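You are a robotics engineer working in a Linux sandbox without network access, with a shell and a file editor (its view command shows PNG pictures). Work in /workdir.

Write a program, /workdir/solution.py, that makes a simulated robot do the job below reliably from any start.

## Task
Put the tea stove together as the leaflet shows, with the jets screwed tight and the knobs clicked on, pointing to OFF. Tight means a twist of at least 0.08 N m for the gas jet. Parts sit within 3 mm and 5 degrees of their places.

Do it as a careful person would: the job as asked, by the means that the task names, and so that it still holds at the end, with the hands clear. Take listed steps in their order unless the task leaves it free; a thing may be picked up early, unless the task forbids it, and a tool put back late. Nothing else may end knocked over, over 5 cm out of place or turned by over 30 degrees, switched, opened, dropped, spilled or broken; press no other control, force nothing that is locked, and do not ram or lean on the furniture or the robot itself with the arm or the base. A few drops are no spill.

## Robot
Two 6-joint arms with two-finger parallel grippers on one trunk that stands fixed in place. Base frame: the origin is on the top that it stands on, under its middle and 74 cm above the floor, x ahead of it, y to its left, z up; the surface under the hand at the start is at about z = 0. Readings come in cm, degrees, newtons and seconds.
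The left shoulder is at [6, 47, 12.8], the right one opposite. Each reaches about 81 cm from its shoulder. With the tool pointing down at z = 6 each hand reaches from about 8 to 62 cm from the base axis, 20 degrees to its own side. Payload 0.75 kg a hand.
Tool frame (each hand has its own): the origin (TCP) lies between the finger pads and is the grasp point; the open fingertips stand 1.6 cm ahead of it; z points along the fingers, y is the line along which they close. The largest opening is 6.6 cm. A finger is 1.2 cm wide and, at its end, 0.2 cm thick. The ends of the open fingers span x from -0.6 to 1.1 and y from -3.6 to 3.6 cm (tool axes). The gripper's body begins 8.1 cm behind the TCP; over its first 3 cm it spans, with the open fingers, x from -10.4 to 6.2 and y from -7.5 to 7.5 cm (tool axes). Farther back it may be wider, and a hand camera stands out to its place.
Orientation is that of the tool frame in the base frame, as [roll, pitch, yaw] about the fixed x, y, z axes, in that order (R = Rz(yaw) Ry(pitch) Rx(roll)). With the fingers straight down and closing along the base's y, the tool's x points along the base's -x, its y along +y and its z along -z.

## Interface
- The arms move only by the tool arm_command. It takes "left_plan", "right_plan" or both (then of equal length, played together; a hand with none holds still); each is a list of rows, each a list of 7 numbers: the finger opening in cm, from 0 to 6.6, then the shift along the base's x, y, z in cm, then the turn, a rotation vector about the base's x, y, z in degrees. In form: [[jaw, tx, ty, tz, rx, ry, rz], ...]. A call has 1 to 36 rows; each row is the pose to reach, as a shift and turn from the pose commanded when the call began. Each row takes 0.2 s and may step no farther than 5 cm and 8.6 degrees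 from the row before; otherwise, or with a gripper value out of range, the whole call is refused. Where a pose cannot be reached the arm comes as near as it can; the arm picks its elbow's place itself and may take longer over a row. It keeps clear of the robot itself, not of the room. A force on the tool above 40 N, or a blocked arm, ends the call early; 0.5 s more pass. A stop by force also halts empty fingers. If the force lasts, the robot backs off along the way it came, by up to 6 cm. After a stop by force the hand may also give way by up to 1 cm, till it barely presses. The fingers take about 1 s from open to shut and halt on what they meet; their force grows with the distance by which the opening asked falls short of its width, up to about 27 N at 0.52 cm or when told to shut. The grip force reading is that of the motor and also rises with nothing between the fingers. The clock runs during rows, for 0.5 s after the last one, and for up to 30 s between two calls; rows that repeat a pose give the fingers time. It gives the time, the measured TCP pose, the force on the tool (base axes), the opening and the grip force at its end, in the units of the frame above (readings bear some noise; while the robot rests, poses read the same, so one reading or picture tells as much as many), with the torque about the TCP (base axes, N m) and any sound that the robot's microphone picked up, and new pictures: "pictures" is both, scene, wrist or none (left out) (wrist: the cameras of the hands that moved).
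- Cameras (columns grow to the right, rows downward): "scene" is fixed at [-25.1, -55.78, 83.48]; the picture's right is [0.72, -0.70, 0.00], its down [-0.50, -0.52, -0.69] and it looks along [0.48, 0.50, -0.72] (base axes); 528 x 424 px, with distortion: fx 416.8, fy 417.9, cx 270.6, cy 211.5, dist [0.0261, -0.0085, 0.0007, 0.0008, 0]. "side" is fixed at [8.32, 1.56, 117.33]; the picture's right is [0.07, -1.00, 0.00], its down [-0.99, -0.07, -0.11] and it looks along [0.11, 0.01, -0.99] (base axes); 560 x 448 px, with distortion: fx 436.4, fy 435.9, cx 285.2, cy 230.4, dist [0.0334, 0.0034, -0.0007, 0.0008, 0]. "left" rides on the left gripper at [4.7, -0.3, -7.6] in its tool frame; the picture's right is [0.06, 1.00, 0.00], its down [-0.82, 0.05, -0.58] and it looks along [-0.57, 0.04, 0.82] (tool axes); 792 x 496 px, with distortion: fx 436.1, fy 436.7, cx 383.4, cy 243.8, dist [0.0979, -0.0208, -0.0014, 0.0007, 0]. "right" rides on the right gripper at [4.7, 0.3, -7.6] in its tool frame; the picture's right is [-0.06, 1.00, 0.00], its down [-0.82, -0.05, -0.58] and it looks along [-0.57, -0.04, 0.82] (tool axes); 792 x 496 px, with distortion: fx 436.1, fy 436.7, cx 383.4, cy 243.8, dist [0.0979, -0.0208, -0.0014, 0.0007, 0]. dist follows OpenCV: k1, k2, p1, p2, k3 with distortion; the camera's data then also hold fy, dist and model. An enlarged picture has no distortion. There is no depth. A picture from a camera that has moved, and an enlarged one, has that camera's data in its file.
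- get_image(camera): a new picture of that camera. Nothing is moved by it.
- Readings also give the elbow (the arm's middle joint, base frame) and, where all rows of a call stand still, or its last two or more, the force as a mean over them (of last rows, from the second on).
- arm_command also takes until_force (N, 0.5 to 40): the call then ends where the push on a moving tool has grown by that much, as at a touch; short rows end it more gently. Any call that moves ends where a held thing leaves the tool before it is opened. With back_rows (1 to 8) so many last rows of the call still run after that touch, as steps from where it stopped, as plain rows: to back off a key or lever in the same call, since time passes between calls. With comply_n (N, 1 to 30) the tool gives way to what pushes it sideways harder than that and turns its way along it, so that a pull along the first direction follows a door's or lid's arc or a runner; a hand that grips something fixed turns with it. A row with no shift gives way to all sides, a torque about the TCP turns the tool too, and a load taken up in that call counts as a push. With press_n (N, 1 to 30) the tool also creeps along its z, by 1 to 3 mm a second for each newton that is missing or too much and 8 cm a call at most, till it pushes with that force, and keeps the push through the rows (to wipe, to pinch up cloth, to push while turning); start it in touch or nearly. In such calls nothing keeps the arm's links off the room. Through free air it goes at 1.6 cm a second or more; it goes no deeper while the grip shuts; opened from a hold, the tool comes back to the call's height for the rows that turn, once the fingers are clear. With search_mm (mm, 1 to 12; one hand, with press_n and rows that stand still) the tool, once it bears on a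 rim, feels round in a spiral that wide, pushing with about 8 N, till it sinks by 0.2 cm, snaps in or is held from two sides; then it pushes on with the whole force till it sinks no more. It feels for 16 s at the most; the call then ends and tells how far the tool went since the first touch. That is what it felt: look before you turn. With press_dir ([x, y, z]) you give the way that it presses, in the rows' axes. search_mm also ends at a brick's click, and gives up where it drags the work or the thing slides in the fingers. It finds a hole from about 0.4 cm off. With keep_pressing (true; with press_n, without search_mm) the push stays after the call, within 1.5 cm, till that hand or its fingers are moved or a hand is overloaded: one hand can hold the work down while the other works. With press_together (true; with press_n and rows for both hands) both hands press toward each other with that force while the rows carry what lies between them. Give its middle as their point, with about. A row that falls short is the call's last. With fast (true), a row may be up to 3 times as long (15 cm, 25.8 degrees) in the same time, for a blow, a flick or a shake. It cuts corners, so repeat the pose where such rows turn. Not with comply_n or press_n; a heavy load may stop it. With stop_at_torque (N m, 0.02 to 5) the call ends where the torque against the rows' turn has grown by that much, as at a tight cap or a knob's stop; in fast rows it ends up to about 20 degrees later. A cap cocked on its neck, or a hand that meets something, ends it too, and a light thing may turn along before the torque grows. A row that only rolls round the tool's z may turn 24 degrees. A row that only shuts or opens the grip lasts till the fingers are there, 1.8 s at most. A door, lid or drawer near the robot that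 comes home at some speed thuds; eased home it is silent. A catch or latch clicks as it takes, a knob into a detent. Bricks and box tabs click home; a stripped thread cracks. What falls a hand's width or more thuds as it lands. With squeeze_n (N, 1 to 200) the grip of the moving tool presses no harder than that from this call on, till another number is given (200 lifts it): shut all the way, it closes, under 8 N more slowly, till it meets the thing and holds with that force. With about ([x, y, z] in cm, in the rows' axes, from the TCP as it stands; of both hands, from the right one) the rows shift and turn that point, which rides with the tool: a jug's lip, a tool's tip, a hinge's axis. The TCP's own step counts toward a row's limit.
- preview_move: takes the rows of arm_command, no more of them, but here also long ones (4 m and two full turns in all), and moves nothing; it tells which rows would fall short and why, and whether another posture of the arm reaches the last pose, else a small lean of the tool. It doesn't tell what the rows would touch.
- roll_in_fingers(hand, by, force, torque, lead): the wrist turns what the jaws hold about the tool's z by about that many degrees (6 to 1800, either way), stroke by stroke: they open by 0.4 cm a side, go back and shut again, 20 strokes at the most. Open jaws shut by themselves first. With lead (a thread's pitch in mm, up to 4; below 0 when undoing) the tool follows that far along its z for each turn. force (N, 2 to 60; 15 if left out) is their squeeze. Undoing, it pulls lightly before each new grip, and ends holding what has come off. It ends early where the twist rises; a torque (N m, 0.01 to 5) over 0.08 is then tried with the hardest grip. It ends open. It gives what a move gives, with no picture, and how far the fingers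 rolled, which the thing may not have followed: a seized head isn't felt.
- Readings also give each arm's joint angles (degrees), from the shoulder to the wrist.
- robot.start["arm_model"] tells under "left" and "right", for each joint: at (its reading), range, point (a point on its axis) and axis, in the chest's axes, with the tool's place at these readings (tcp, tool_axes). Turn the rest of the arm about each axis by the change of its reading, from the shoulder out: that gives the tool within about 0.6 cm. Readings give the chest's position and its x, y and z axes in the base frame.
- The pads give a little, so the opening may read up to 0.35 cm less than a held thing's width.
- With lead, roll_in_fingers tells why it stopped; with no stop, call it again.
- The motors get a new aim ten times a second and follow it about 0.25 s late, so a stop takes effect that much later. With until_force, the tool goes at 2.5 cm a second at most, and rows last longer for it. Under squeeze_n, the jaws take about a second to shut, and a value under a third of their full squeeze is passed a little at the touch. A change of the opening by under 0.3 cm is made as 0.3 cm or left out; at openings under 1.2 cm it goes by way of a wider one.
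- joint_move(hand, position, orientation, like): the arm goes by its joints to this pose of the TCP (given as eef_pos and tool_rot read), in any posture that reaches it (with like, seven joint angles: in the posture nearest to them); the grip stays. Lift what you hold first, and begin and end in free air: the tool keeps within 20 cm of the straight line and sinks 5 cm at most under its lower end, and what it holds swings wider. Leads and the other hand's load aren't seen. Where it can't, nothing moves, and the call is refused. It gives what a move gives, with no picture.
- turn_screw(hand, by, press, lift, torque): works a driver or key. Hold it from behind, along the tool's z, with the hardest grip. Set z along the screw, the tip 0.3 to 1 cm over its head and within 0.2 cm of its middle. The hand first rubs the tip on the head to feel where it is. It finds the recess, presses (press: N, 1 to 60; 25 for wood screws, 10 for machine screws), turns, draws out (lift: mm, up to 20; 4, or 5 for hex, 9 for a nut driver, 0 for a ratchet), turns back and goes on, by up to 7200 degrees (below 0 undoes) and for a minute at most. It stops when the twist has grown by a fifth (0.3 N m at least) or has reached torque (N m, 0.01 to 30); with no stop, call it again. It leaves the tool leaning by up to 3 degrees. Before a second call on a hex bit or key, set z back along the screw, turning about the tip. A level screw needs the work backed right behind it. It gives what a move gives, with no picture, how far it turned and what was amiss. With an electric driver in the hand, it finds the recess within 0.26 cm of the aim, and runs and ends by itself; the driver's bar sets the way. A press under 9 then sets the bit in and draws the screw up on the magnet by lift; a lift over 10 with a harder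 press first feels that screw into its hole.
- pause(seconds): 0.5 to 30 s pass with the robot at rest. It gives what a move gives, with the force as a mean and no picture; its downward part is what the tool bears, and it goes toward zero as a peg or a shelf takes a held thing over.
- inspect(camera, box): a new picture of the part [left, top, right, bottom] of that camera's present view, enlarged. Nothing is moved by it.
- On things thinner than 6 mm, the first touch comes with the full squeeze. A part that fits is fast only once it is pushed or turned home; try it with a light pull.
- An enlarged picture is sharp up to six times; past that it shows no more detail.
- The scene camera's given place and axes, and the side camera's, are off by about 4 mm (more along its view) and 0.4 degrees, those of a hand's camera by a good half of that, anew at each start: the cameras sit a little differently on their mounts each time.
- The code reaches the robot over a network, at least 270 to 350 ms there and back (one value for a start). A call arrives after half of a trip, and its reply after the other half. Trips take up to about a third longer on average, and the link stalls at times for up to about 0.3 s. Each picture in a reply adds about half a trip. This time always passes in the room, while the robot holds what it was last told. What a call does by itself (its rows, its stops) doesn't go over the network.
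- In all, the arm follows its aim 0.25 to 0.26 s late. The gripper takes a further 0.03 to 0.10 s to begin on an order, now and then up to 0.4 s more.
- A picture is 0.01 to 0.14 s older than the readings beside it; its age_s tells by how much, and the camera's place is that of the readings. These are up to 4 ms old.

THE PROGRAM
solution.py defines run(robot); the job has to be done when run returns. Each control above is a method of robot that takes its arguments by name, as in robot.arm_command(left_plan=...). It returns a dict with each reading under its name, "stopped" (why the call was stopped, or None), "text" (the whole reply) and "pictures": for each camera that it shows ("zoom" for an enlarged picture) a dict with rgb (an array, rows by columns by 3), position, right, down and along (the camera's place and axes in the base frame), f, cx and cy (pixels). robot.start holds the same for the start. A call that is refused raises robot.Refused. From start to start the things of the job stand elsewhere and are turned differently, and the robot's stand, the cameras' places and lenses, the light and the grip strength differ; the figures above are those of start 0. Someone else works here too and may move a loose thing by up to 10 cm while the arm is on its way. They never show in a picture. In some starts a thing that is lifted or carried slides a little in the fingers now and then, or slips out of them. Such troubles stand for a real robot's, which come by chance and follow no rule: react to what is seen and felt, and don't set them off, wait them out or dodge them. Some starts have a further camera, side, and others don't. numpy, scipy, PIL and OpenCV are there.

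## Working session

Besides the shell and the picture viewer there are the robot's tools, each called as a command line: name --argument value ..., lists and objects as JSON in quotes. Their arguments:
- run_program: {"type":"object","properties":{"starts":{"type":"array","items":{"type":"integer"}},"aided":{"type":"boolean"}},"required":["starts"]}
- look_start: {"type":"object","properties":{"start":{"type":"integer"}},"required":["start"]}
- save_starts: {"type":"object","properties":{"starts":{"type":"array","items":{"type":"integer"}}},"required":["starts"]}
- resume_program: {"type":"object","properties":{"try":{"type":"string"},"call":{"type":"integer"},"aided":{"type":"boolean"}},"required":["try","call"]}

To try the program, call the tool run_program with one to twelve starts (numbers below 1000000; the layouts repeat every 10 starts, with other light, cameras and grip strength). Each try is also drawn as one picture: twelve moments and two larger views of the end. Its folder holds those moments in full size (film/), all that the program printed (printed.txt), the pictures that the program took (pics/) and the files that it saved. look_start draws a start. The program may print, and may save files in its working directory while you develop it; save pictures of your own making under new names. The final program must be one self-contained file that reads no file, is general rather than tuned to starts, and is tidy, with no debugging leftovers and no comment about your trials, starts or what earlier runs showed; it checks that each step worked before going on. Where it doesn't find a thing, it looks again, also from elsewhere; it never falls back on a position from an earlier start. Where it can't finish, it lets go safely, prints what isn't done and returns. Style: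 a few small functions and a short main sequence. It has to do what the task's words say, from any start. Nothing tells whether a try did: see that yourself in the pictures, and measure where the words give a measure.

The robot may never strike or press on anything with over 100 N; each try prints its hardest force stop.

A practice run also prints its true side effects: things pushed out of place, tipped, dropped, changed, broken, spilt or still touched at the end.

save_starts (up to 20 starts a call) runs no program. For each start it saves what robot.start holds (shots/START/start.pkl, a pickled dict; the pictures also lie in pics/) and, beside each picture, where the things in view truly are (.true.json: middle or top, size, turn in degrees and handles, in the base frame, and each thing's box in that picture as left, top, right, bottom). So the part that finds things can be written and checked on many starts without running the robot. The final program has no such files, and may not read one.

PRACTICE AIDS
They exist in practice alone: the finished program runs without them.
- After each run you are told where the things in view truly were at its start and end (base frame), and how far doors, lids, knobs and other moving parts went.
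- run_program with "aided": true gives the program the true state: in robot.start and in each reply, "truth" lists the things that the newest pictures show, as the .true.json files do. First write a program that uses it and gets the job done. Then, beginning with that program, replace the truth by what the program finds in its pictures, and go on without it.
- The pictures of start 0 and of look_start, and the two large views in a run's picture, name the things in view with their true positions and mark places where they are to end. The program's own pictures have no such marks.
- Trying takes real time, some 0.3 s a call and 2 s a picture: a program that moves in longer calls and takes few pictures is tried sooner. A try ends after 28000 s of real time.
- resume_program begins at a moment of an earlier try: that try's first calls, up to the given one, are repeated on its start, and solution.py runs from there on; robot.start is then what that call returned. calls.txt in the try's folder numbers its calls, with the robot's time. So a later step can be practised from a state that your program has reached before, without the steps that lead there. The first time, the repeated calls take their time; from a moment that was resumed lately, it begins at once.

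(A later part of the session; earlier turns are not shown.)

```bash
cd /workdir; cat src/40_arm.py src/50_calib.py
```

```text
# ---------------------------------------------------------------- arms

WRIST = 20  # from the wrist's axes to the tool


def rows_for(step, shift, turn):
    """How many rows a step needs, if a row may shift and turn so far."""
    return int(max(norm(step[:3]) / shift, norm(step[3:]) / turn)) + 1


class Arm:
    """One arm. Poses going in and out are true ones: the readings, corrected by calibration."""

    JOINTS = [0, 1, 3, 4, 5, 6]
    ERROR_SPREAD = np.array([4] * 6 + [.25] * 3 + [.3] * 3 + [1] * 3 + [1] * 3)

    def __init__(self, robot, name):
        self.robot, self.name, self.side = robot, name, 1 if name == "left" else -1
        start, model = robot.start, robot.start["arm_model"][name]
        self.home, self.limits, points, axes = (np.array(model[key], float)[self.JOINTS]
                                                for key in ("at", "range", "point", "axis"))
        self.points, self.axes = points + start["chest position"], axes / norm(axes, axis=1, keepdims=True)
        self.home_tool = pose(np.add(model["tcp"], start["chest position"]),
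                              Rotation.from_matrix(np.array(model["tool_axes"]).T).as_rotvec(degrees=True))
        self.shoulder, self.clockwise = self.points[1], np.sign(self.axes[5] @ self.home_tool[:3, 2])
        self.errors, self.sightings, self.mount = np.zeros(18), [], np.eye(4)
        self.read(start)
        self.mount = inv(self.chain(self.joints)[0]) @ given_camera(start["pictures"][name])
        self.jaw = min(self.opening, 6.6)
        self.aim, self.lead = self.joints.copy(), np.zeros(6)
        self.held, self.rest = None, hand_pose(self.shoulder + (21, 0, 17), 0)

    def chain(self, joints):
        """The tool's pose as the motors reckon it, its Jacobian, and where the joints are."""
        frame, axes, points = np.eye(4), [], []
        for axis, point, angle in zip(self.axes, self.points, joints - self.home):
            axes.append(frame[:3, :3] @ axis)
            points.append(moved(frame, point))
            turn = pose(turn=axis * angle)
            turn[:3, 3] = point - turn[:3, :3] @ point
            frame = frame @ turn
        tool = frame @ self.home_tool
        return tool, np.c_[np.radians(np.cross(axes, tool[:3, 3] - np.array(points))), axes].T, points

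    def solve(self, tool, joints):
        """The joints near the given ones that reach a pose, and by how much they miss it."""
        for _ in range(30):
            reached, jacobian, _ = self.chain(joints)
            miss = gap(reached, tool)
            if norm(miss) < 2e-3:
                break
            step = np.linalg.solve(jacobian.T @ jacobian + 1e-4 * np.eye(6), jacobian.T @ miss)
            joints = joints + step * min(1, 25 / (abs(step).max() + 1e-9))
        return joints, norm(miss)

    def true_poses(self, joints, errors=None):
        """Tool and camera, given the errors of joint zeros, camera mount and base."""
        e = self.errors if errors is None else errors
        tool = pose(e[12:15], e[15:]) @ self.chain(joints + e[:6])[0]
        return tool, tool @ self.mount @ pose(e[6:9], e[9:12])

    def joints_for(self, tool, near):
        joints, miss = self.solve(inv(pose(self.errors[12:15], self.errors[15:])) @ tool, near + self.errors[:6])
        return joints - self.errors[:6], miss

    def read(self, reply):
        turn = Rotation.from_euler("xyz", reply[self.name + "_tool_rot"], degrees=True).as_rotvec(degrees=True)
        rough = np.array(reply[self.name + "_joint angles"], float)[self.JOINTS]
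        joints, miss = self.solve(pose(reply[self.name + "_eef_pos"], turn), rough)
        self.joints = joints if miss < .01 and abs(joints - rough).max() < 1.5 else rough
        self.tool, self.camera = self.true_poses(self.joints)
        self.opening, self.force = reply[self.name + "_width"], np.array(reply[self.name + "_wrist_force"])
        self.reply = reply

    def play(self, joints):
        """How far each joint's aim has to lead the joint before friction lets it turn."""
        reach = 30.6 * np.sin(np.radians(joints[1] + 11)) + 30 * np.sin(np.radians(joints[1] + joints[2]))
        return np.array([.13, .1 + .013 * reach, .42, .19, .18, .03])

    def call(self, control, **arguments):
        try:
            self.read(control(**arguments))
        except self.robot.Refused as refusal:
            raise Trouble(f"a move of the {self.name} arm was refused: {refusal}") from refusal

    def sync(self):
        """State the aim outright. Moves are relative, and the robot shifts its own aim at a stop."""
        tool = self.chain(self.aim)[0]
        self.call(self.robot.joint_move, hand=self.name, position=tool[:3, 3].tolist(), like=np.insert(self.aim, 2, 0).tolist(),
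                  orientation=Rotation.from_matrix(tool[:3, :3]).as_euler("xyz", degrees=True).tolist())

    def send(self, aims, rest=0, **options):
        """One call that leads the motors' aims through these joint angles."""
        start = self.chain(self.aim)[0]
        rows = [[float(self.jaw), *map(float, gap(start, self.chain(aim)[0]))] for aim in aims]
        self.call(self.robot.arm_command, **{self.name + "_plan": rows + rows[-1:] * rest}, **options)
        self.aim = aims[-1]
        if self.reply["stopped"]:
            self.aim, self.lead = self.joints.copy(), np.zeros(6)
            if any(words in self.reply["stopped"] for words in ("passed its limit", "blocked", "left the tool")):
                raise Trouble(f"the {self.name} arm stopped: {self.reply['stopped']}")

    def follow(self, tools):
        """Go through these poses, one a row, taking up each joint's play where it turns back."""
        joints, aims = self.joints, [self.aim]
        bias = self.aim - self.joints - self.lead
        for tool in tools:
            before, (joints, miss) = joints, self.joints_for(tool, joints)
            if miss > .3 or joints[2] < 15:  # beyond the stretched arm
                joints = before
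            self.lead = np.clip(self.lead + 4 * (joints - before), -self.play(joints), self.play(joints))
            step = gap(self.chain(aims[-1])[0], self.chain(joints + bias + self.lead)[0])
            aims += list(np.linspace(aims[-1], joints + bias + self.lead, rows_for(step, 4.5, 8) + 1)[1:])
        for first in range(1, len(aims), 22):
            self.send(aims[first:first + 22])
        if "out of reach" in self.reply["text"]:
            self.aim = self.joints.copy()

    def line(self, goal, pace=1.5):
        step = gap(self.tool, goal)
        count = rows_for(step, pace, 4)
        self.follow([shifted(self.tool, step * k / count) for k in range(1, count + 1)])

    def nudge(self, goal):
        """One small step to a pose, which lets a slight error of turn be."""
        step, joints, lead, aim = gap(self.tool, goal), self.joints, self.lead, self.aim
        step[3:] -= np.clip(step[3:], -.6, .6)
        self.follow([shifted(self.tool, step)])
        turned, play = self.joints - joints, self.play(joints)
        lead = lead + self.aim - aim - turned
        self.lead = np.clip(np.where((abs(turned) > .1) & (turned * lead > 0), np.sign(turned), lead), -play, play)

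    def relax(self, bearing=0.0):
        """Aim at the place where the arm is, allowing for its weight; with bearing, let it lean downwards."""
        play = self.play(self.joints)
        self.lead = play * (0, min(bearing, 1), 0, 0, 0, 0)
        self.aim = self.joints + play * (0, bearing - 1.45, -1.1, 0, 0, 0)
        self.sync()

    @property
    def propped(self):
        """Whether something pushes the tool up harder than the joints' friction could feign."""
        return self.force[2] > 16

    def settle(self, goal, tolerance=.08):
        for move in [self.line] + [self.nudge] * 6:
            if (abs(gap(self.tool, goal)) * (1, 1, .5, .05, .05, .05)).max() < tolerance:
                break
            move(goal)
            if self.propped:
                break

    def advance(self, goal, way=DOWN, force=8, snug=0.0, beyond=0.0):
        """Step along a way to a pose or beyond, until something pushes back or snaps in; tell how far is left.

        Over the last stretch, where a part is snug in its seat, the seat steers it.
        """
        left, pushes = gap(self.tool, goal)[:3] @ way, []
        for _ in range(70):
            step = min(np.clip((left - snug) / 3, .15, .4), left + beyond)
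            if step < .05:
                break
            self.nudge(shifted(self.tool, way * step) if snug and left < snug else shifted(goal, way * (step - left)))
            left = gap(self.tool, goal)[:3] @ way
            push = -self.force @ way - (np.median(pushes[-4:]) if pushes else -self.force @ way)
            if push > force or self.propped or any(word in self.reply["text"] for word in ("snap", "out of reach")):
                self.relax(1)
                break
            if len(pushes) < 2 or push < 2 and left > snug:
                pushes.append(-self.force @ way)
        return gap(self.tool, goal)[:3] @ way

    def feel_in(self, force):
        """Feel for the hole under what is held and press it home; tell whether it snapped in."""
        self.send([self.aim], rest=5, press_n=force, search_mm=3)
        NOTE("search", [l for l in self.reply["text"].split("\n") if not l.startswith(("left", "right", "chest", "time"))], self.force)
        snapped = "snap" in self.reply["text"]
        self.relax(1)
        return snapped

    @property
    def rolled(self):
        """The last joint's angle, counted clockwise about the fingers; the arms are mirror images."""
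        return self.joints[5] * self.clockwise

    def roll(self, angle, pace, **options):
        """Turn the last joint alone, by pace degrees a row; the others keep their aims, also at a stop."""
        self.sync()
        aim, lead, goal = self.aim, self.lead, np.r_[self.aim[:5], angle * self.clockwise]
        self.send(np.linspace(aim, goal, int(abs(goal[5] - aim[5]) / pace) + 2)[1:], **options)
        self.aim, self.lead = np.r_[aim[:5], self.aim[5]], lead

    def grip(self, opening):
        self.jaw = opening
        self.send([self.aim], rest=2)

    def polar(self, tool):
        """Bearing and distance from the shoulder, height, yaw against the bearing, and lean."""
        out = tool[:2, 3] - self.shoulder[:2]
        yaw = heading(tool[:2, 1]) - 90
        lean = turn_of(inv(hand_pose((0, 0, 0), yaw)) @ tool)
        return np.r_[heading(out), norm(out), tool[2, 3], wrapped(yaw - heading(out)), lean]

    def from_polar(self, values):
        bearing, distance, height, yaw = values[:4]
        place = self.shoulder[:2] + distance * flat(0, 0, 0, bearing)[:2, 0]
        return hand_pose((*place, height), bearing + yaw) @ pose(turn=values[4:])

    def arc(self, start, end):
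        """Poses that lead round the shoulder from one polar pose to another, easing in and out."""
        change = end - start
        length = norm([np.radians(change[0]) * max(start[1], end[1]), change[1], change[2]])
        turn = max(abs(change[0] + change[3]), abs(change[3])) + norm(change[4:])
        count = int(max(length / 2.4, turn / 4.8)) + 2
        ease = np.cumsum(np.minimum(1, np.minimum(np.arange(count) + 1, count - np.arange(count)) / 3))
        return [self.from_polar(start + change * share) for share in ease / ease[-1]]

    def swing(self, goal):
        self.follow(self.arc(self.polar(self.tool), self.polar(goal)))

    def strain(self, tools):
        """How awkward each of these poses is: without end where it is out of reach or at a joint's limit."""
        across, along = tools[..., :3, 1], tools[..., :3, 2]
        wrist = tools[..., :3, 3] - WRIST * along - self.shoulder
        span, out = norm(wrist, axis=-1), norm(wrist[..., :2], axis=-1)
        outward = wrist * (1, 1, 0) / out[..., None]
        slope = (np.arctan2(wrist[..., 2], out) - np.arccos(np.minimum(span / 60.6, 1)))[..., None]
        forearm = outward * np.cos(slope) - DOWN * np.sin(slope)
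        hinge = np.cross(forearm, along)
        bend = (hinge * np.cross(outward, DOWN)).sum(axis=-1)
        roll = np.degrees(np.arccos(np.clip((hinge * across).sum(axis=-1) / (norm(hinge, axis=-1) + 1e-9), -1, 1)))
        able = (span < 60.1) & (out > 13) & (bend > .2) & ((forearm * along).sum(axis=-1) > -.5) & (roll < 160)
        return np.where(able, (roll / 110) ** 2 + 7 / (60.6 - span) + (16 / out) ** 4 + 2 * (1 - bend) ** 2, np.inf)

    def aimed(self, target, yaw, lean, distance):
        """The pose in which the camera looks at a target from a distance, with yaw against the bearing."""
        tool = hand_pose((0, 0, 0), heading(target[:2] - self.shoulder[:2]) + yaw, lean)
        return shifted(tool, target - moved(tool @ self.mount, np.array([0, -.22, 1]) * distance))

    def look(self, rest=1):
        self.send([self.aim], rest=rest, pictures="wrist")
        return View(self.reply["pictures"][self.name], self.camera).without([(fingers(self.opening), self.tool)], 5)

    def learn(self, stove, fit):
        """Refit the arm's errors, given one more fit of the stove made about the tool's pose."""
        camera = stove @ inv(fit.pose) @ self.camera
        spread = 4 * inv(fit.weight) + np.diag([.04] * 3 + [.08] * 3) ** 2
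        self.sightings.append((self.joints, camera, np.linalg.cholesky(inv(spread)).T))

        def misses(errors):
            rows = [errors / self.ERROR_SPREAD]
            for joints, seen, whiten in self.sightings:
                tool, expected = self.true_poses(joints, errors)
                off = inv(tool) @ seen @ inv(expected) @ tool
                rows.append(whiten @ np.r_[off[:3, 3], turn_of(off)])
            return np.concatenate(rows)

        self.errors = least_squares(misses, self.errors, loss="soft_l1", f_scale=2, x_scale=self.ERROR_SPREAD,
                                    diff_step=None, ftol=1e-4).x
        self.shoulder = moved(pose(self.errors[12:15], self.errors[15:]), self.points[1])
        self.read(self.reply)




def sight_stove(arm, view, stove, doubt):
    """Fit the stove in a hand's view; doubt is how many degrees the hand may be off."""
    spread = np.array([.3] * 3 + [1] * 3) * doubt
    if doubt < 1:
        return Fit(view, STOVE, stove, spread, (12, 8, 5, 3, 2), arm.tool)
    fits = []
    for turn in (0, 3, -3, 6, -6):
        guess = slid(view, STOVE, shifted(stove, np.r_[0, 0, 0, 0, 0, turn]), 70)[1]
        fits.append(Fit(view, STOVE, guess, spread, (20, 14, 9, 6, 4, 3, 2), arm.tool))
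        if fits[-1].quality > .8:
            break
    return max(fits, key=lambda fit: fit.quality)


def calibrate(arm, stove):
    """Learn the arm's errors from views of the stove in many postures."""
    for side, yaw, lean, distance in ((3, 0, 0, 33), (3, 70, 0, 28), (3, 0, 35, 42), (7, -70, 0, 28), (7, -50, 25, 24),
                                      (7, 0, -15, 25), (7, 50, 25, 24), (9, 0, 0, 18)):
        goal = arm.aimed(moved(stove, (0, side * arm.side, TOP)), yaw, lean, distance)
        inward = (arm.shoulder - goal[:3, 3]) * (1, 1, 0)
        drawn = [shifted(goal, inward * share) for share in np.arange(0, .4, .03)]
        arm.swing(drawn[np.isfinite(arm.strain(np.array(drawn))).argmax()])
        fit = sight_stove(arm, arm.look(), stove, 5 if len(arm.sightings) < 3 else 1.5)
        if fit.quality > .65 and fit.count > 100:
            arm.learn(stove, fit)
    if len(arm.sightings) < 5:
        raise Trouble(f"the {arm.name} hand cannot see the stove well enough")
```

```bash
cd /workdir; cat src/60_bench.py
```

```text
# ---------------------------------------------------------------- the bench

class Bench:
    """The arms, and what is known of the table: the stove, the loose parts and the seated ones."""

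    def __init__(self, arms, stove):
        self.arms, self.stove, self.loose, self.seated = arms, stove, [], []
        self.mishaps = []  # the tool poses in which the present step went wrong
        self.upset = set()  # kinds of part that may have fallen over, or onto the stove

    def nearest_arm(self, point):
        return min(self.arms, key=lambda arm: norm(arm.shoulder - point))

    def note(self, view):
        """Take in the loose parts that a view shows. Of two in one place, the better seen one stays."""
        view = view.without([(part.kind.shape, part.pose) for part in self.seated])
        found = spot_parts(view.without([(STOVE_BODY, self.stove)]), KINDS, 0, self.upset)
        found += [part for part in spot_parts(view, self.upset, TOP + .25, self.upset)
                  if (abs(moved(inv(self.stove), part.middle)[:2]) < (10, 17)).all()]
        for new in found:
            rivals = [old for old in self.loose if norm(old.middle - new.middle) < 2.2]
            least = .8 if new.middle[0] > self.stove[0, 3] + 19 else .6  # the leaflet shows pictures of parts
            if new.kind is not SUPPORT and any(old.kind is SUPPORT and apart(old.pose, new.pose) < 7.5 for old in self.loose):
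                continue
            if new.quality > max([least] + [old.quality for old in rivals]) and new.middle[0] < self.stove[0, 3] + 27:
                self.loose = [old for old in self.loose if old not in rivals] + [new]


class Room:
    """Tells how far points are from the things on the table, each taken as a set of upright columns."""

    CELL, CORNER = .3, np.array([-20, -80])

    def __init__(self, bench, but=None):
        x, y = np.float32(np.mgrid[:360, :534] * self.CELL + self.CORNER[:, None, None])
        columns = [(0, 0, 6, 5.3), (-1, 0, 99, 3.4)]
        for arm in bench.arms:
            columns += [(*arm.shoulder[:2], 9, 11.3), (*arm.shoulder[:2], 17, 7)]
        for part in bench.loose + bench.seated:
            if part is but:
                continue
            if tilt_of(part.pose) > 45:
                columns.append((*part.middle * (1, 1, 2), part.kind.bulk[0][3] + .5))
            else:
                columns += [(*moved(part.pose, column[:3]), column[3]) for column in part.kind.bulk]
        local = abs(moved(inv(bench.stove), np.dstack([x, y, 0 * x])))
        self.levels = {TOP + .1: np.float32(np.maximum(local[..., 0] - 10.2, local[..., 1] - 17.1))}
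        for u, v, top, radius in columns:
            level = np.ceil(top * 2 - .3) / 2
            self.levels[level] = np.minimum(self.levels.get(level, 99), np.hypot(x - float(u), y - float(v)) - radius)
        self.middle, self.mishaps = bench.stove[1, 3], bench.mishaps
        self.leaflet = max([bench.stove[0, 3] + 19] + [part.middle[0] + 2.5 for part in bench.loose
                                                       if abs(part.middle[1] - self.middle) < 20])

    def clearance(self, frames, points):
        """The least distance to anything, for each pose of a set of points."""
        x, y, z = np.float32(np.moveaxis(frames[:, :3, :3] @ points.T + frames[:, :3, 3:], 1, 0))
        cells = tuple(np.clip((values - start) / self.CELL + .5, 0, last).astype(int)
                      for values, start, last in zip((x, y), self.CORNER, (359, 533)))
        least = np.minimum(70 - abs(y), np.maximum(self.leaflet + .3 * z - x, abs(y - self.middle) - 36))
        for top, distances in self.levels.items():
            least = np.minimum(least, np.maximum(distances[cells], z - top))
        return least.min(axis=1)


def effort(arm, room, tools, opening, lift=3):
    """How awkward it is for an arm to come down to each of these poses."""
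    cost = np.full(tools.shape[:-2], np.inf)
    able = (abs(tools[..., 2, 1]) < .12) & (tools[..., 2, 2] < -.62)
    low, above, high = (arm.strain(raised(tools[able], height)) for height in (0, lift, 3 * lift))
    cost[able] = np.maximum(low, above) + np.minimum(high, 6) / 2
    able = np.isfinite(cost)
    fingertips, body = (room.clearance(tools[able], points) for points in hand_points(opening))
    cost[able] += (4 * (1 - tools[able][:, 2, 2] ** 2) + 15 * np.exp(-3 * fingertips)
                   + np.where(body > .2, 80 * np.exp(-1.6 * body), np.inf))
    for tool in room.mishaps:
        cost[able] += 6 * np.exp(-norm((tools[able] - tool) * (1, 1, 1, .2), axis=(1, 2)) ** 2)
    return cost


def free_places(room, kind, sideways):
    """Poses on the table in which a part could be set down for a new grip: upright, and if asked on its side too."""
    spots = np.array([flat(x, y) for x in range(13, 54, 4) for y in range(-44, 45, 4)])
    rests = [flat(0, 0, 0, yaw) for yaw in range(0, 360 // kind.turns, 45)]
    if sideways and kind.tipped:
        rests += [flat(0, 0, 0, yaw) @ kind.tipped[0] for yaw in range(0, 360, 45)]
    places = (spots[:, None] @ rests).reshape(-1, 4, 4)
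    return places[room.clearance(places, kind.hull) > 1.6]


def plan(bench, part, seat):
    """The first move on the easiest way of a part to its seat: the arm, its grasp, and where the part goes."""
    kind, room = part.kind, Room(bench, part)
    places = np.array([part.pose, seat, *free_places(room, kind, kind is JET or tilt_of(part.pose) > 45)])
    holds = kind.spins @ np.array(kind.seating + kind.carrying)[:, None]
    costs = np.array([[effort(arm, room, places[:, None] @ hold, kind.opening(hold[0])) for hold in holds]
                      for arm in bench.arms]).swapaxes(1, 2)
    costs[:, 1] = [seat_effort(arm, room, kind, seat, holds) for arm in bench.arms]
    costs[:, 1, len(kind.seating):] = np.inf
    best = costs.min(axis=3)
    to_go = np.where(np.arange(len(places)) == 1, 0, np.inf)
    for _ in range(3):
        onward = (best + to_go[:, None]).min(axis=1)
        to_go[2:] = np.minimum(to_go, (best + onward[:, None]).min(axis=(0, 2)) + 5)[2:]
    total = best[:, :1] + best + to_go[:, None] + .03 * norm(places[:, :3, 3] - part.middle, axis=1)[:, None]
    arm, place, grasp = np.unravel_index(total.argmin(), total.shape)
    if not np.isfinite(total.min()):
        raise Trouble(f"the {kind.name} is out of reach")
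    return bench.arms[arm], holds[grasp, costs[arm, 0, grasp].argmin()], seat if place == 1 else places[place]


def seat_effort(arm, room, kind, seat, holds):
    """The effort of each hold for putting a part into its seat, where only the fingers come close to things."""
    if kind is PAN:
        return np.maximum(*(effort(arm, room, seat @ flat(-back, 0) @ holds, kind.opening()) for back in (1, kind.entry + 1)))
    wobble = (19 * norm(holds[..., :2, 2], axis=-1)) ** 2 if kind is JET else 0  # a leaning wrist levers at the thread
    return effort(arm, room, raised(seat @ holds, 1), kind.opening(), 2) + wobble


def travel(bench, arm, goal):
    """Rise as far as needed, go across, if need be by way of the middle of the arm's range, and come down."""
    for other in bench.arms:
        if other is not arm and apart(other.tool, other.rest) > 5 and goal is not arm.rest:
            travel(bench, other, other.rest)
    room, points = Room(bench), np.vstack(hand_points(max(arm.jaw, arm.opening)))
    if arm.held:
        points = np.vstack([points, moved(arm.held.pose, arm.held.kind.hull)])
    start, end = arm.polar(arm.tool), arm.polar(goal)
    inward = [np.r_[np.clip(values[0] * -arm.side, -10, 60) * -arm.side, np.clip(values[1], 30, 42), values[2:]]
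              for values in (start, end)]
    options = []
    for stops in ([start, end], [start, *inward, end]):
        for height in np.arange(min(start[2], end[2]), 36, 1.5):
            lifted = [np.r_[stop[:2], max(stop[2], height), stop[3:]] for stop in stops]
            options.append((height + 3 * len(stops), lifted))
    best, path = np.inf, None
    for cost, stops in sorted(options, key=lambda option: option[0]):
        if cost < best:
            tools = np.array([tool for a, b in zip(stops, stops[1:]) for tool in arm.arc(a, b)])
            cost += 25 * max(0, 2.2 - room.clearance(tools, points).min()) + 40 * np.isinf(arm.strain(tools)).mean() ** .3
            if cost < best:
                best, path = cost, tools
    if path[0, 2, 3] > arm.tool[2, 3] + 1:
        arm.line(raised(arm.tool, path[0, 2, 3] - arm.tool[2, 3]))
    arm.follow(path)
    arm.sync()
    arm.line(goal)


def look_at(bench, arm, target, distance):
    """A view of a point from the easiest place at that distance."""
    room = Room(bench)
    tools = np.array([arm.aimed(target, yaw, lean, distance) for yaw in range(-120, 121, 20) for lean in range(-45, 31, 15)])
    sight = moved(arm.mount, np.linspace((0, 0, 0), np.array([0, -.22, 1]) * (distance - 3.5), 20))
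    cost = (effort(arm, room, tools, 6.6, 0) + 6 * np.exp(-room.clearance(tools, sight))
            + 6 * (1 + (tools @ arm.mount)[:, 2, 2]) + 9 * np.exp(-room.clearance(tools, hand_points(6.6)[0]) / 2))
    arm.jaw = 6.6
    travel(bench, arm, tools[cost.argmin()])
    return arm.look()


def survey(bench, distance, offset=0):
    """Look all over the table; an offset gives other views."""
    for arm in bench.arms:
        for x, y in ((20, 51), (33, 57), (50, 53), (48, 33), (52, 10), (35, 42), (27, 26), (17, 39), (7, 33), (9, 18), (17, 4)):
            bench.note(look_at(bench, arm, np.array([x + offset, (y - offset) * arm.side, 0.]), distance))
```

```bash
cd /workdir; cat src/70_skills.py src/80_steps.py src/90_main.py; ./build.sh dev/hooks1.py dev/last.py
```

```text
# ---------------------------------------------------------------- handling parts

TWIST = .085   # N m, that a jet has to withstand
JET_HELD = 1.2  # a narrower grip has lost the jet
THREAD = 900   # a jet that sticks before it has turned so far is not home


def look_again(bench, part, distance):
    """The part as it lies now, seen from a distance at its old place; or another of its kind, or None."""
    view = look_at(bench, bench.nearest_arm(part.middle), part.middle, distance)
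    bench.loose = [other for other in bench.loose if other is not part]
    known = list(bench.loose)
    bench.note(view)
    fresh = [new for new in bench.loose if new.kind is part.kind and all(norm(new.middle - old.middle) > 2.2 for old in known)]
    if fresh:
        return min(fresh, key=lambda new: norm(new.middle - part.middle))
    fit = fit_again(view, part)
    NOTE("again", view, [(part.kind.shape, fit.pose)], fit, gap(part.pose, fit.pose))
    if fit.quality > .7 and fit.share > .6:
        bench.loose.append(Part(part.kind, fit.pose, fit.quality))
        return bench.loose[-1]
    return None


def locate(bench, kind, seat):
    """The loose part of a kind that is nearest to a seat, as seen just now."""
    surveys = [(27, 0), (40, -3), (32, 3)]
    for _ in range(8):
        known = [part for part in bench.loose if part.kind is kind]
        if known:
            old = min(known, key=lambda part: abs(part.middle[1] - 3 * seat[1, 3] + 2 * bench.stove[1, 3]) - 60 * part.quality)
            near = 20 + 1.5 * kind.bulk[0][3]
            if part := look_again(bench, old, near):
                return part
            bench.upset.add(kind)
            if (part := look_again(bench, old, 36)) and (part := look_again(bench, part, near + 5)):
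                return part
        elif surveys:
            bench.upset.add(kind)
            survey(bench, *surveys.pop())
    print(f"No {kind.name} was found.")
    return None


def pick(bench, arm, part, grasp):
    """Take a part from where it rests; tell whether that was done, or a close look calls for another grasp."""
    kind = part.kind
    arm.jaw = kind.opening(grasp)
    travel(bench, arm, raised(part.pose @ grasp, 3.2))
    view = arm.look()
    fit = fit_again(view, part)
    NOTE("pick", view, [(kind.shape, fit.pose)], fit, gap(part.pose, fit.pose))
    if fit.quality < .55:
        raise Trouble(f"the {kind.name} is not where it was")
    part.pose, expected = fit.pose, part.pose
    if part.pose[:3, 2] @ expected[:3, 2] < 0:
        return False
    goal = part.pose @ grasp
    arm.settle(raised(goal, 2.2))
    if arm.advance(goal) > .4:
        raise Trouble(f"the fingers met something on the way to the {kind.name}")
    arm.grip(0)
    NOTE("gripped", arm.opening, gap(arm.tool, goal))
    if not -.5 < arm.opening - kind.span(grasp) < .25:
        raise Trouble(f"the fingers missed the {kind.name}")
    bench.loose.remove(part)
    arm.held = Part(kind, inv(arm.tool) @ part.pose)
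    arm.line(raised(arm.tool, 2), .5)
    return True


def measure_held(arm, view):
    """Find how the held part sits in the fingers."""
    shape, pads = arm.held.kind.shape, arm.tool @ pose((.3, 0, 1))
    guess = arm.tool @ arm.held.pose
    fit = closest(Fit(view, shape, start, (.4, .2, .4, 1, 2, 3), reaches, pads)
                  for start, reaches in ((guess, WIDE), (guess, NARROW), (slid(view, shape, guess, 20)[1], NARROW)))
    if fit.quality < .7:
        guesses = [slid(view, shape, pads @ pose(turn=(0, turn, 0)) @ inv(pads) @ guess, 60)[1] for turn in range(-24, 25, 8)]
        fit = max([fit] + [Fit(view, shape, guess, (.6, .2, .6, 2, 8, 5), (20, 14, 9, 5, 3, 2), pads) for guess in guesses],
                  key=lambda fit: fit.quality)
    NOTE("held", view, [(shape, fit.pose)], fit, gap(arm.held.pose, inv(arm.tool) @ fit.pose))
    if fit.quality > .45:
        arm.held.pose = inv(arm.tool) @ fit.pose


def seat_in_view(bench, arm, view, seat, hiding):
    """Where a seat lies, as the stove shows in this view."""
    view = view.without(hiding + [(part.kind.shape, part.pose) for part in bench.seated], 6)
    fit = sight_stove(arm, view, bench.stove, .8)
    NOTE("stove", view, [(STOVE, fit.pose)], fit, gap(seat, fit.pose @ inv(bench.stove) @ seat))
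    return fit.pose @ inv(bench.stove) @ seat if fit.quality > .5 else seat


def release(bench, arm):
    """Open the fingers and lift them clear; tell what they held."""
    part, arm.held = arm.held and Part(arm.held.kind, arm.tool @ arm.held.pose), None
    bench.loose += [part] if part else []
    arm.grip(min(arm.opening + 1.5, 6.6))
    arm.line(raised(arm.tool, 3.5), .6)
    return part


def set_down(bench, arm, place):
    """Put the held part on the table."""
    kind = arm.held.kind
    tools = place @ kind.spins @ inv(arm.held.pose)
    place = place @ kind.spins[effort(arm, Room(bench), tools, arm.opening + 1.5).argmin()]
    travel(bench, arm, raised(place @ inv(arm.held.pose), 3))
    measure_held(arm, arm.look())
    goal = place @ inv(arm.held.pose)
    arm.settle(raised(goal, 1.5))
    left = arm.advance(goal, force=4, snug=.3, beyond=.5)
    NOTE("set down", left)
    return release(bench, arm)


def insert(bench, arm, seat):
    """Steer the held part into its seat, and let go of it once it is home."""
    kind, room = arm.held.kind, Room(bench)
    way = seat[:3, 0] if kind is PAN else DOWN
    costs = seat_effort(arm, room, kind, seat, kind.spins @ inv(arm.held.pose))
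    seat, start, taken = seat @ kind.spins[costs.argmin()], kind.entry + .9, arm.held.pose
    travel(bench, arm, raised(shifted(seat, -way * start), 3) @ inv(arm.held.pose))
    for _ in range(4):
        for above in (1.2, 0):
            view = arm.look()
            measure_held(arm, view)
            slide = norm(gap(taken, arm.held.pose) / (.6, .6, .6, 6, 6, 6))
            if slide > 1 and seat_effort(arm, room, kind, seat, inv(arm.held.pose)[None])[0] > costs.min() + 10:
                raise Trouble(f"the {kind.name} slid in the fingers")
            goal = seat_in_view(bench, arm, view, seat, [(kind.shape, arm.tool @ arm.held.pose)]) @ inv(arm.held.pose)
            arm.settle(raised(shifted(goal, -way * start), above))
        if bring_home(arm, goal, way):
            return release(bench, arm)
        arm.line(shifted(arm.tool, way * (gap(arm.tool, goal)[:3] @ way - start)), .4)
        arm.line(raised(shifted(goal, -way * start), 1.5), .6)
    raise Trouble(f"the {kind.name} does not go into its seat")


def bring_home(arm, goal, way):
    """Screw on, click on, slide in or lower the held part, as its kind needs; tell whether it got there."""
    kind = arm.held.kind
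    if kind is JET:
        return arm.advance(goal, way, 4, kind.entry - .15, 1) < .5 and screw_in(arm, goal @ arm.held.pose)
    if kind is KNOB:
        arm.advance(goal, way, 4, kind.entry - .15, 1)
        return arm.feel_in(28)
    if kind is PAN:
        return arm.advance(goal, way, 7, .4, 1) < .4
    if .15 < arm.advance(raised(goal, .1), way, 7) < kind.entry + .2:
        arm.feel_in(4)
    if arm.tool[2, 3] > goal[2, 3] + .3:
        return False
    arm.settle(raised(goal, .08))
    NOTE("lowered", gap(arm.tool, goal))
    return True


def stroke(arm):
    """Turn the jet clockwise as far as the wrist goes; tell whether it withstood the twist twice in one place."""
    stop = -np.inf
    arm.relax(1.3)
    while arm.rolled < 150 and arm.opening > JET_HELD:
        arm.roll(155, 12, stop_at_torque=TWIST)
        NOTE("  twist", arm.rolled, arm.opening, bool(arm.reply["stopped"]))
        if arm.reply["stopped"] and arm.rolled - stop < 35 and arm.opening > JET_HELD:
            return True
        stop = arm.rolled
    return False


def regrip(arm, centred):
    """Let go of the jet on its stud, roll the wrist back, and take hold again."""
    def centre(height=0):
        arm.settle(raised(centred, height) @ flat(0, 0, 0, heading((inv(centred) @ arm.tool)[:, 0])), .14)

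    height = 0 if arm.opening > JET_HELD else 2.5
    if height:  # the jet has slid out sideways and is beside the fingers
        arm.line(raised(arm.tool, height), .5)
    arm.grip(3)
    centre(height)
    arm.roll(-155, 22)
    centre(height)
    centre()
    arm.grip(0)
    NOTE("  shut", gap(arm.tool, centred)[:3], arm.opening)


def screw_in(arm, seat):
    """Turn the held jet in strokes of the wrist till it is tight; tell whether its thread took."""
    centred = shifted(arm.tool, moved(seat, (0, 0, .85)) - moved(arm.tool, (0, 0, FINGERTIP)))
    turned, misses = 0, 0
    for _ in range(14):
        before, firm = arm.rolled, False
        with suppress(Trouble):
            firm = stroke(arm)
        turned += arm.rolled - before
        NOTE("stroke", arm.rolled - before, firm, gap(arm.tool, centred)[:3], arm.opening)
        if firm and turned > THREAD:
            return True
        with suppress(Trouble):
            regrip(arm, centred)
        misses = 0 if arm.opening > JET_HELD else misses + 1
        if misses > 1:
            break
        if turned > 2 * THREAD and not misses:
            with suppress(Trouble):  # it spins freely on the stud, or it is home and the fingers slip: a pull tells
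                arm.line(raised(arm.tool, 3), .4)
            return arm.opening < JET_HELD
    raise Trouble("the gas jet came off its stud")


def is_seated(bench, arm, part, seat):
    """Look whether a part sits in its seat; if not, note where it is."""
    kind = part.kind
    shape, target = (kind.shape[1:], moved(seat, (-1, 0, 2))) if kind is PAN else (kind.shape, part.middle)
    for distance in (15, 20):
        view = look_at(bench, arm, target, distance + 1.5 * kind.bulk[0][3])
        seen = seat_in_view(bench, arm, view, seat, [(shape, part.pose)])
        fit = closest(Fit(view, shape, guess, (.4, .4, .3, 4, 4, 6), reaches, flat(*target))
                      for guess, reaches in ((seen, NARROW), (part.pose, WIDE)))
        off = inv(seen) @ fit.pose
        NOTE("check", view, [(shape, fit.pose)], fit, np.r_[off[:3, 3], turn_of(off)])
        turned = abs(wrapped(heading(off[:, 0]), 360 / kind.turns)) * (kind.turns <= 4)
        if fit.quality > .5 and (abs(off[:3, 3]) < (.3, .3, .35)).all() and turned < 4 and (kind is PAN or tilt_of(off) < 5):
            return True
    part.pose = fit.pose
    return False


def free_hand(bench, arm):
    """After trouble, let go safely: what is still held goes on the table, what is lost is noted for a search."""
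    with suppress(Trouble):
        if arm.held and arm.opening > .3:
            places = free_places(Room(bench), arm.held.kind, tilt_of(arm.tool @ arm.held.pose) > 45)
            costs = effort(arm, Room(bench), places @ inv(arm.held.pose), arm.opening + 1.5)
            set_down(bench, arm, places[(costs + .1 * norm(places[:, :3, 3] - arm.tool[:3, 3], axis=1)).argmin()])
    if arm.held and arm.opening <= .3:
        arm.held.pose = inv(arm.tool) @ flat(*arm.tool[:2, 3])
    with suppress(Trouble):
        if arm.held or arm.jaw < 6.6:
            release(bench, arm)


def install(bench, kind, seat):
    """Bring a part of a kind into its seat, by way of the table where it needs a new grip; tell whether it is there."""
    part, bench.mishaps = None, []
    for _ in range(12):
        try:
            part = part or locate(bench, kind, seat)
            if not part:
                break
            arm, grasp, place = plan(bench, part, seat)
            NOTE("plan", kind.name, arm.name, part.middle, arm.polar(part.pose @ grasp), "seat" if place is seat else place[:3, 3])
            if not pick(bench, arm, part, grasp):
                continue
            part = insert(bench, arm, seat) if place is seat else set_down(bench, arm, place)
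            if place is seat and (kind is JET or is_seated(bench, arm, part, seat)):
                bench.loose.remove(part)
                bench.seated.append(Part(kind, seat))
                return True
        except Trouble as trouble:
            print(f"Trying again, as {trouble}.")
            NOTE("RETRY", trouble)
            part = None
            bench.upset.add(kind)
            for arm in bench.arms:
                bench.mishaps.append(arm.tool)
                free_hand(bench, arm)
    return False


# ---------------------------------------------------------------- the job

def steps(stove):
    """The leaflet's steps, as kinds of part and their seats."""
    for kinds, spots, height, yaw in ((JET, BURNERS, PLATE, 0), (CUP, BURNERS, PLATE, 0), (CROWNS, BURNERS, 7.72, 0),
                                      (CAPS, BURNERS, 9.12, 0), (SUPPORT, BURNERS, TOP, 45), (KNOB, SPINDLES, TOP + .1, 0)):
        for size, spot in spots.items():
            yield kinds[size] if isinstance(kinds, dict) else kinds, stove @ flat(*spot, height, yaw)
    yield PAN, stove @ flat(-10, 0, .3)


def disturbed(bench):
    """The pan supports stand loose in the arms' way: look at them once more, and give the steps to do again."""
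    for part in [part for part in bench.seated if part.kind is SUPPORT]:
        seat = part.pose
        with suppress(Trouble):
            if not is_seated(bench, bench.nearest_arm(part.middle), part, seat):
                bench.seated.remove(part)
                bench.loose.append(part)
                yield SUPPORT, seat


def assemble(bench, to_do):
    """Take steps in their order until one fails; tell which are left."""
    return list(itertools.dropwhile(lambda step: install(bench, *step), to_do))


def locate_stove(robot, arms):
    """The stove's pose, from the fixed cameras or, failing that, from a hand's camera."""
    fits = [find_stove(View(robot.get_image(camera=name)["pictures"][name]))
            for name in ("side", "scene") if name in robot.start["pictures"]]
    for arm in arms:
        if max(fit.quality for fit in fits) < .5:
            arm.swing(arm.aimed(np.array([36, 0, TOP]), 0, 15, 40))
            fits.append(find_stove(arm.look()))
            arm.swing(arm.rest)
    fit = max(fits, key=lambda fit: fit.quality)
    NOTE("stove found", *fits)
    if fit.quality < .4:
        raise Trouble("the stove was not found")
    return flat(*fit.pose[:2, 3], 0, heading(fit.pose[:, 0]))


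def get_ready(robot):
    """Find the stove, calibrate both arms on it, and find the parts."""
    arms = [Arm(robot, name) for name in ("left", "right")]
    for arm in arms:
        arm.sync()
        arm.swing(raised(arm.tool, max(0, 24 - arm.tool[2, 3])))
        arm.swing(arm.rest)
    bench = Bench(arms, locate_stove(robot, arms))
    for arm in arms:
        calibrate(arm, bench.stove)
        travel(bench, arm, arm.rest)
    survey(bench, 34)
    return bench


def run(robot):
    try:
        bench = get_ready(robot)
    except Trouble as trouble:
        print(f"Nothing is put together, as {trouble}.")
        return
    to_do = assemble(bench, steps(bench.stove)) or assemble(bench, disturbed(bench))
    for arm in bench.arms:
        with suppress(Trouble):
            travel(bench, arm, arm.rest)
    if to_do:
        print("Not put on:", ", ".join(kind.name for kind, _ in to_do))
    else:
        print("The stove is put together.")
```

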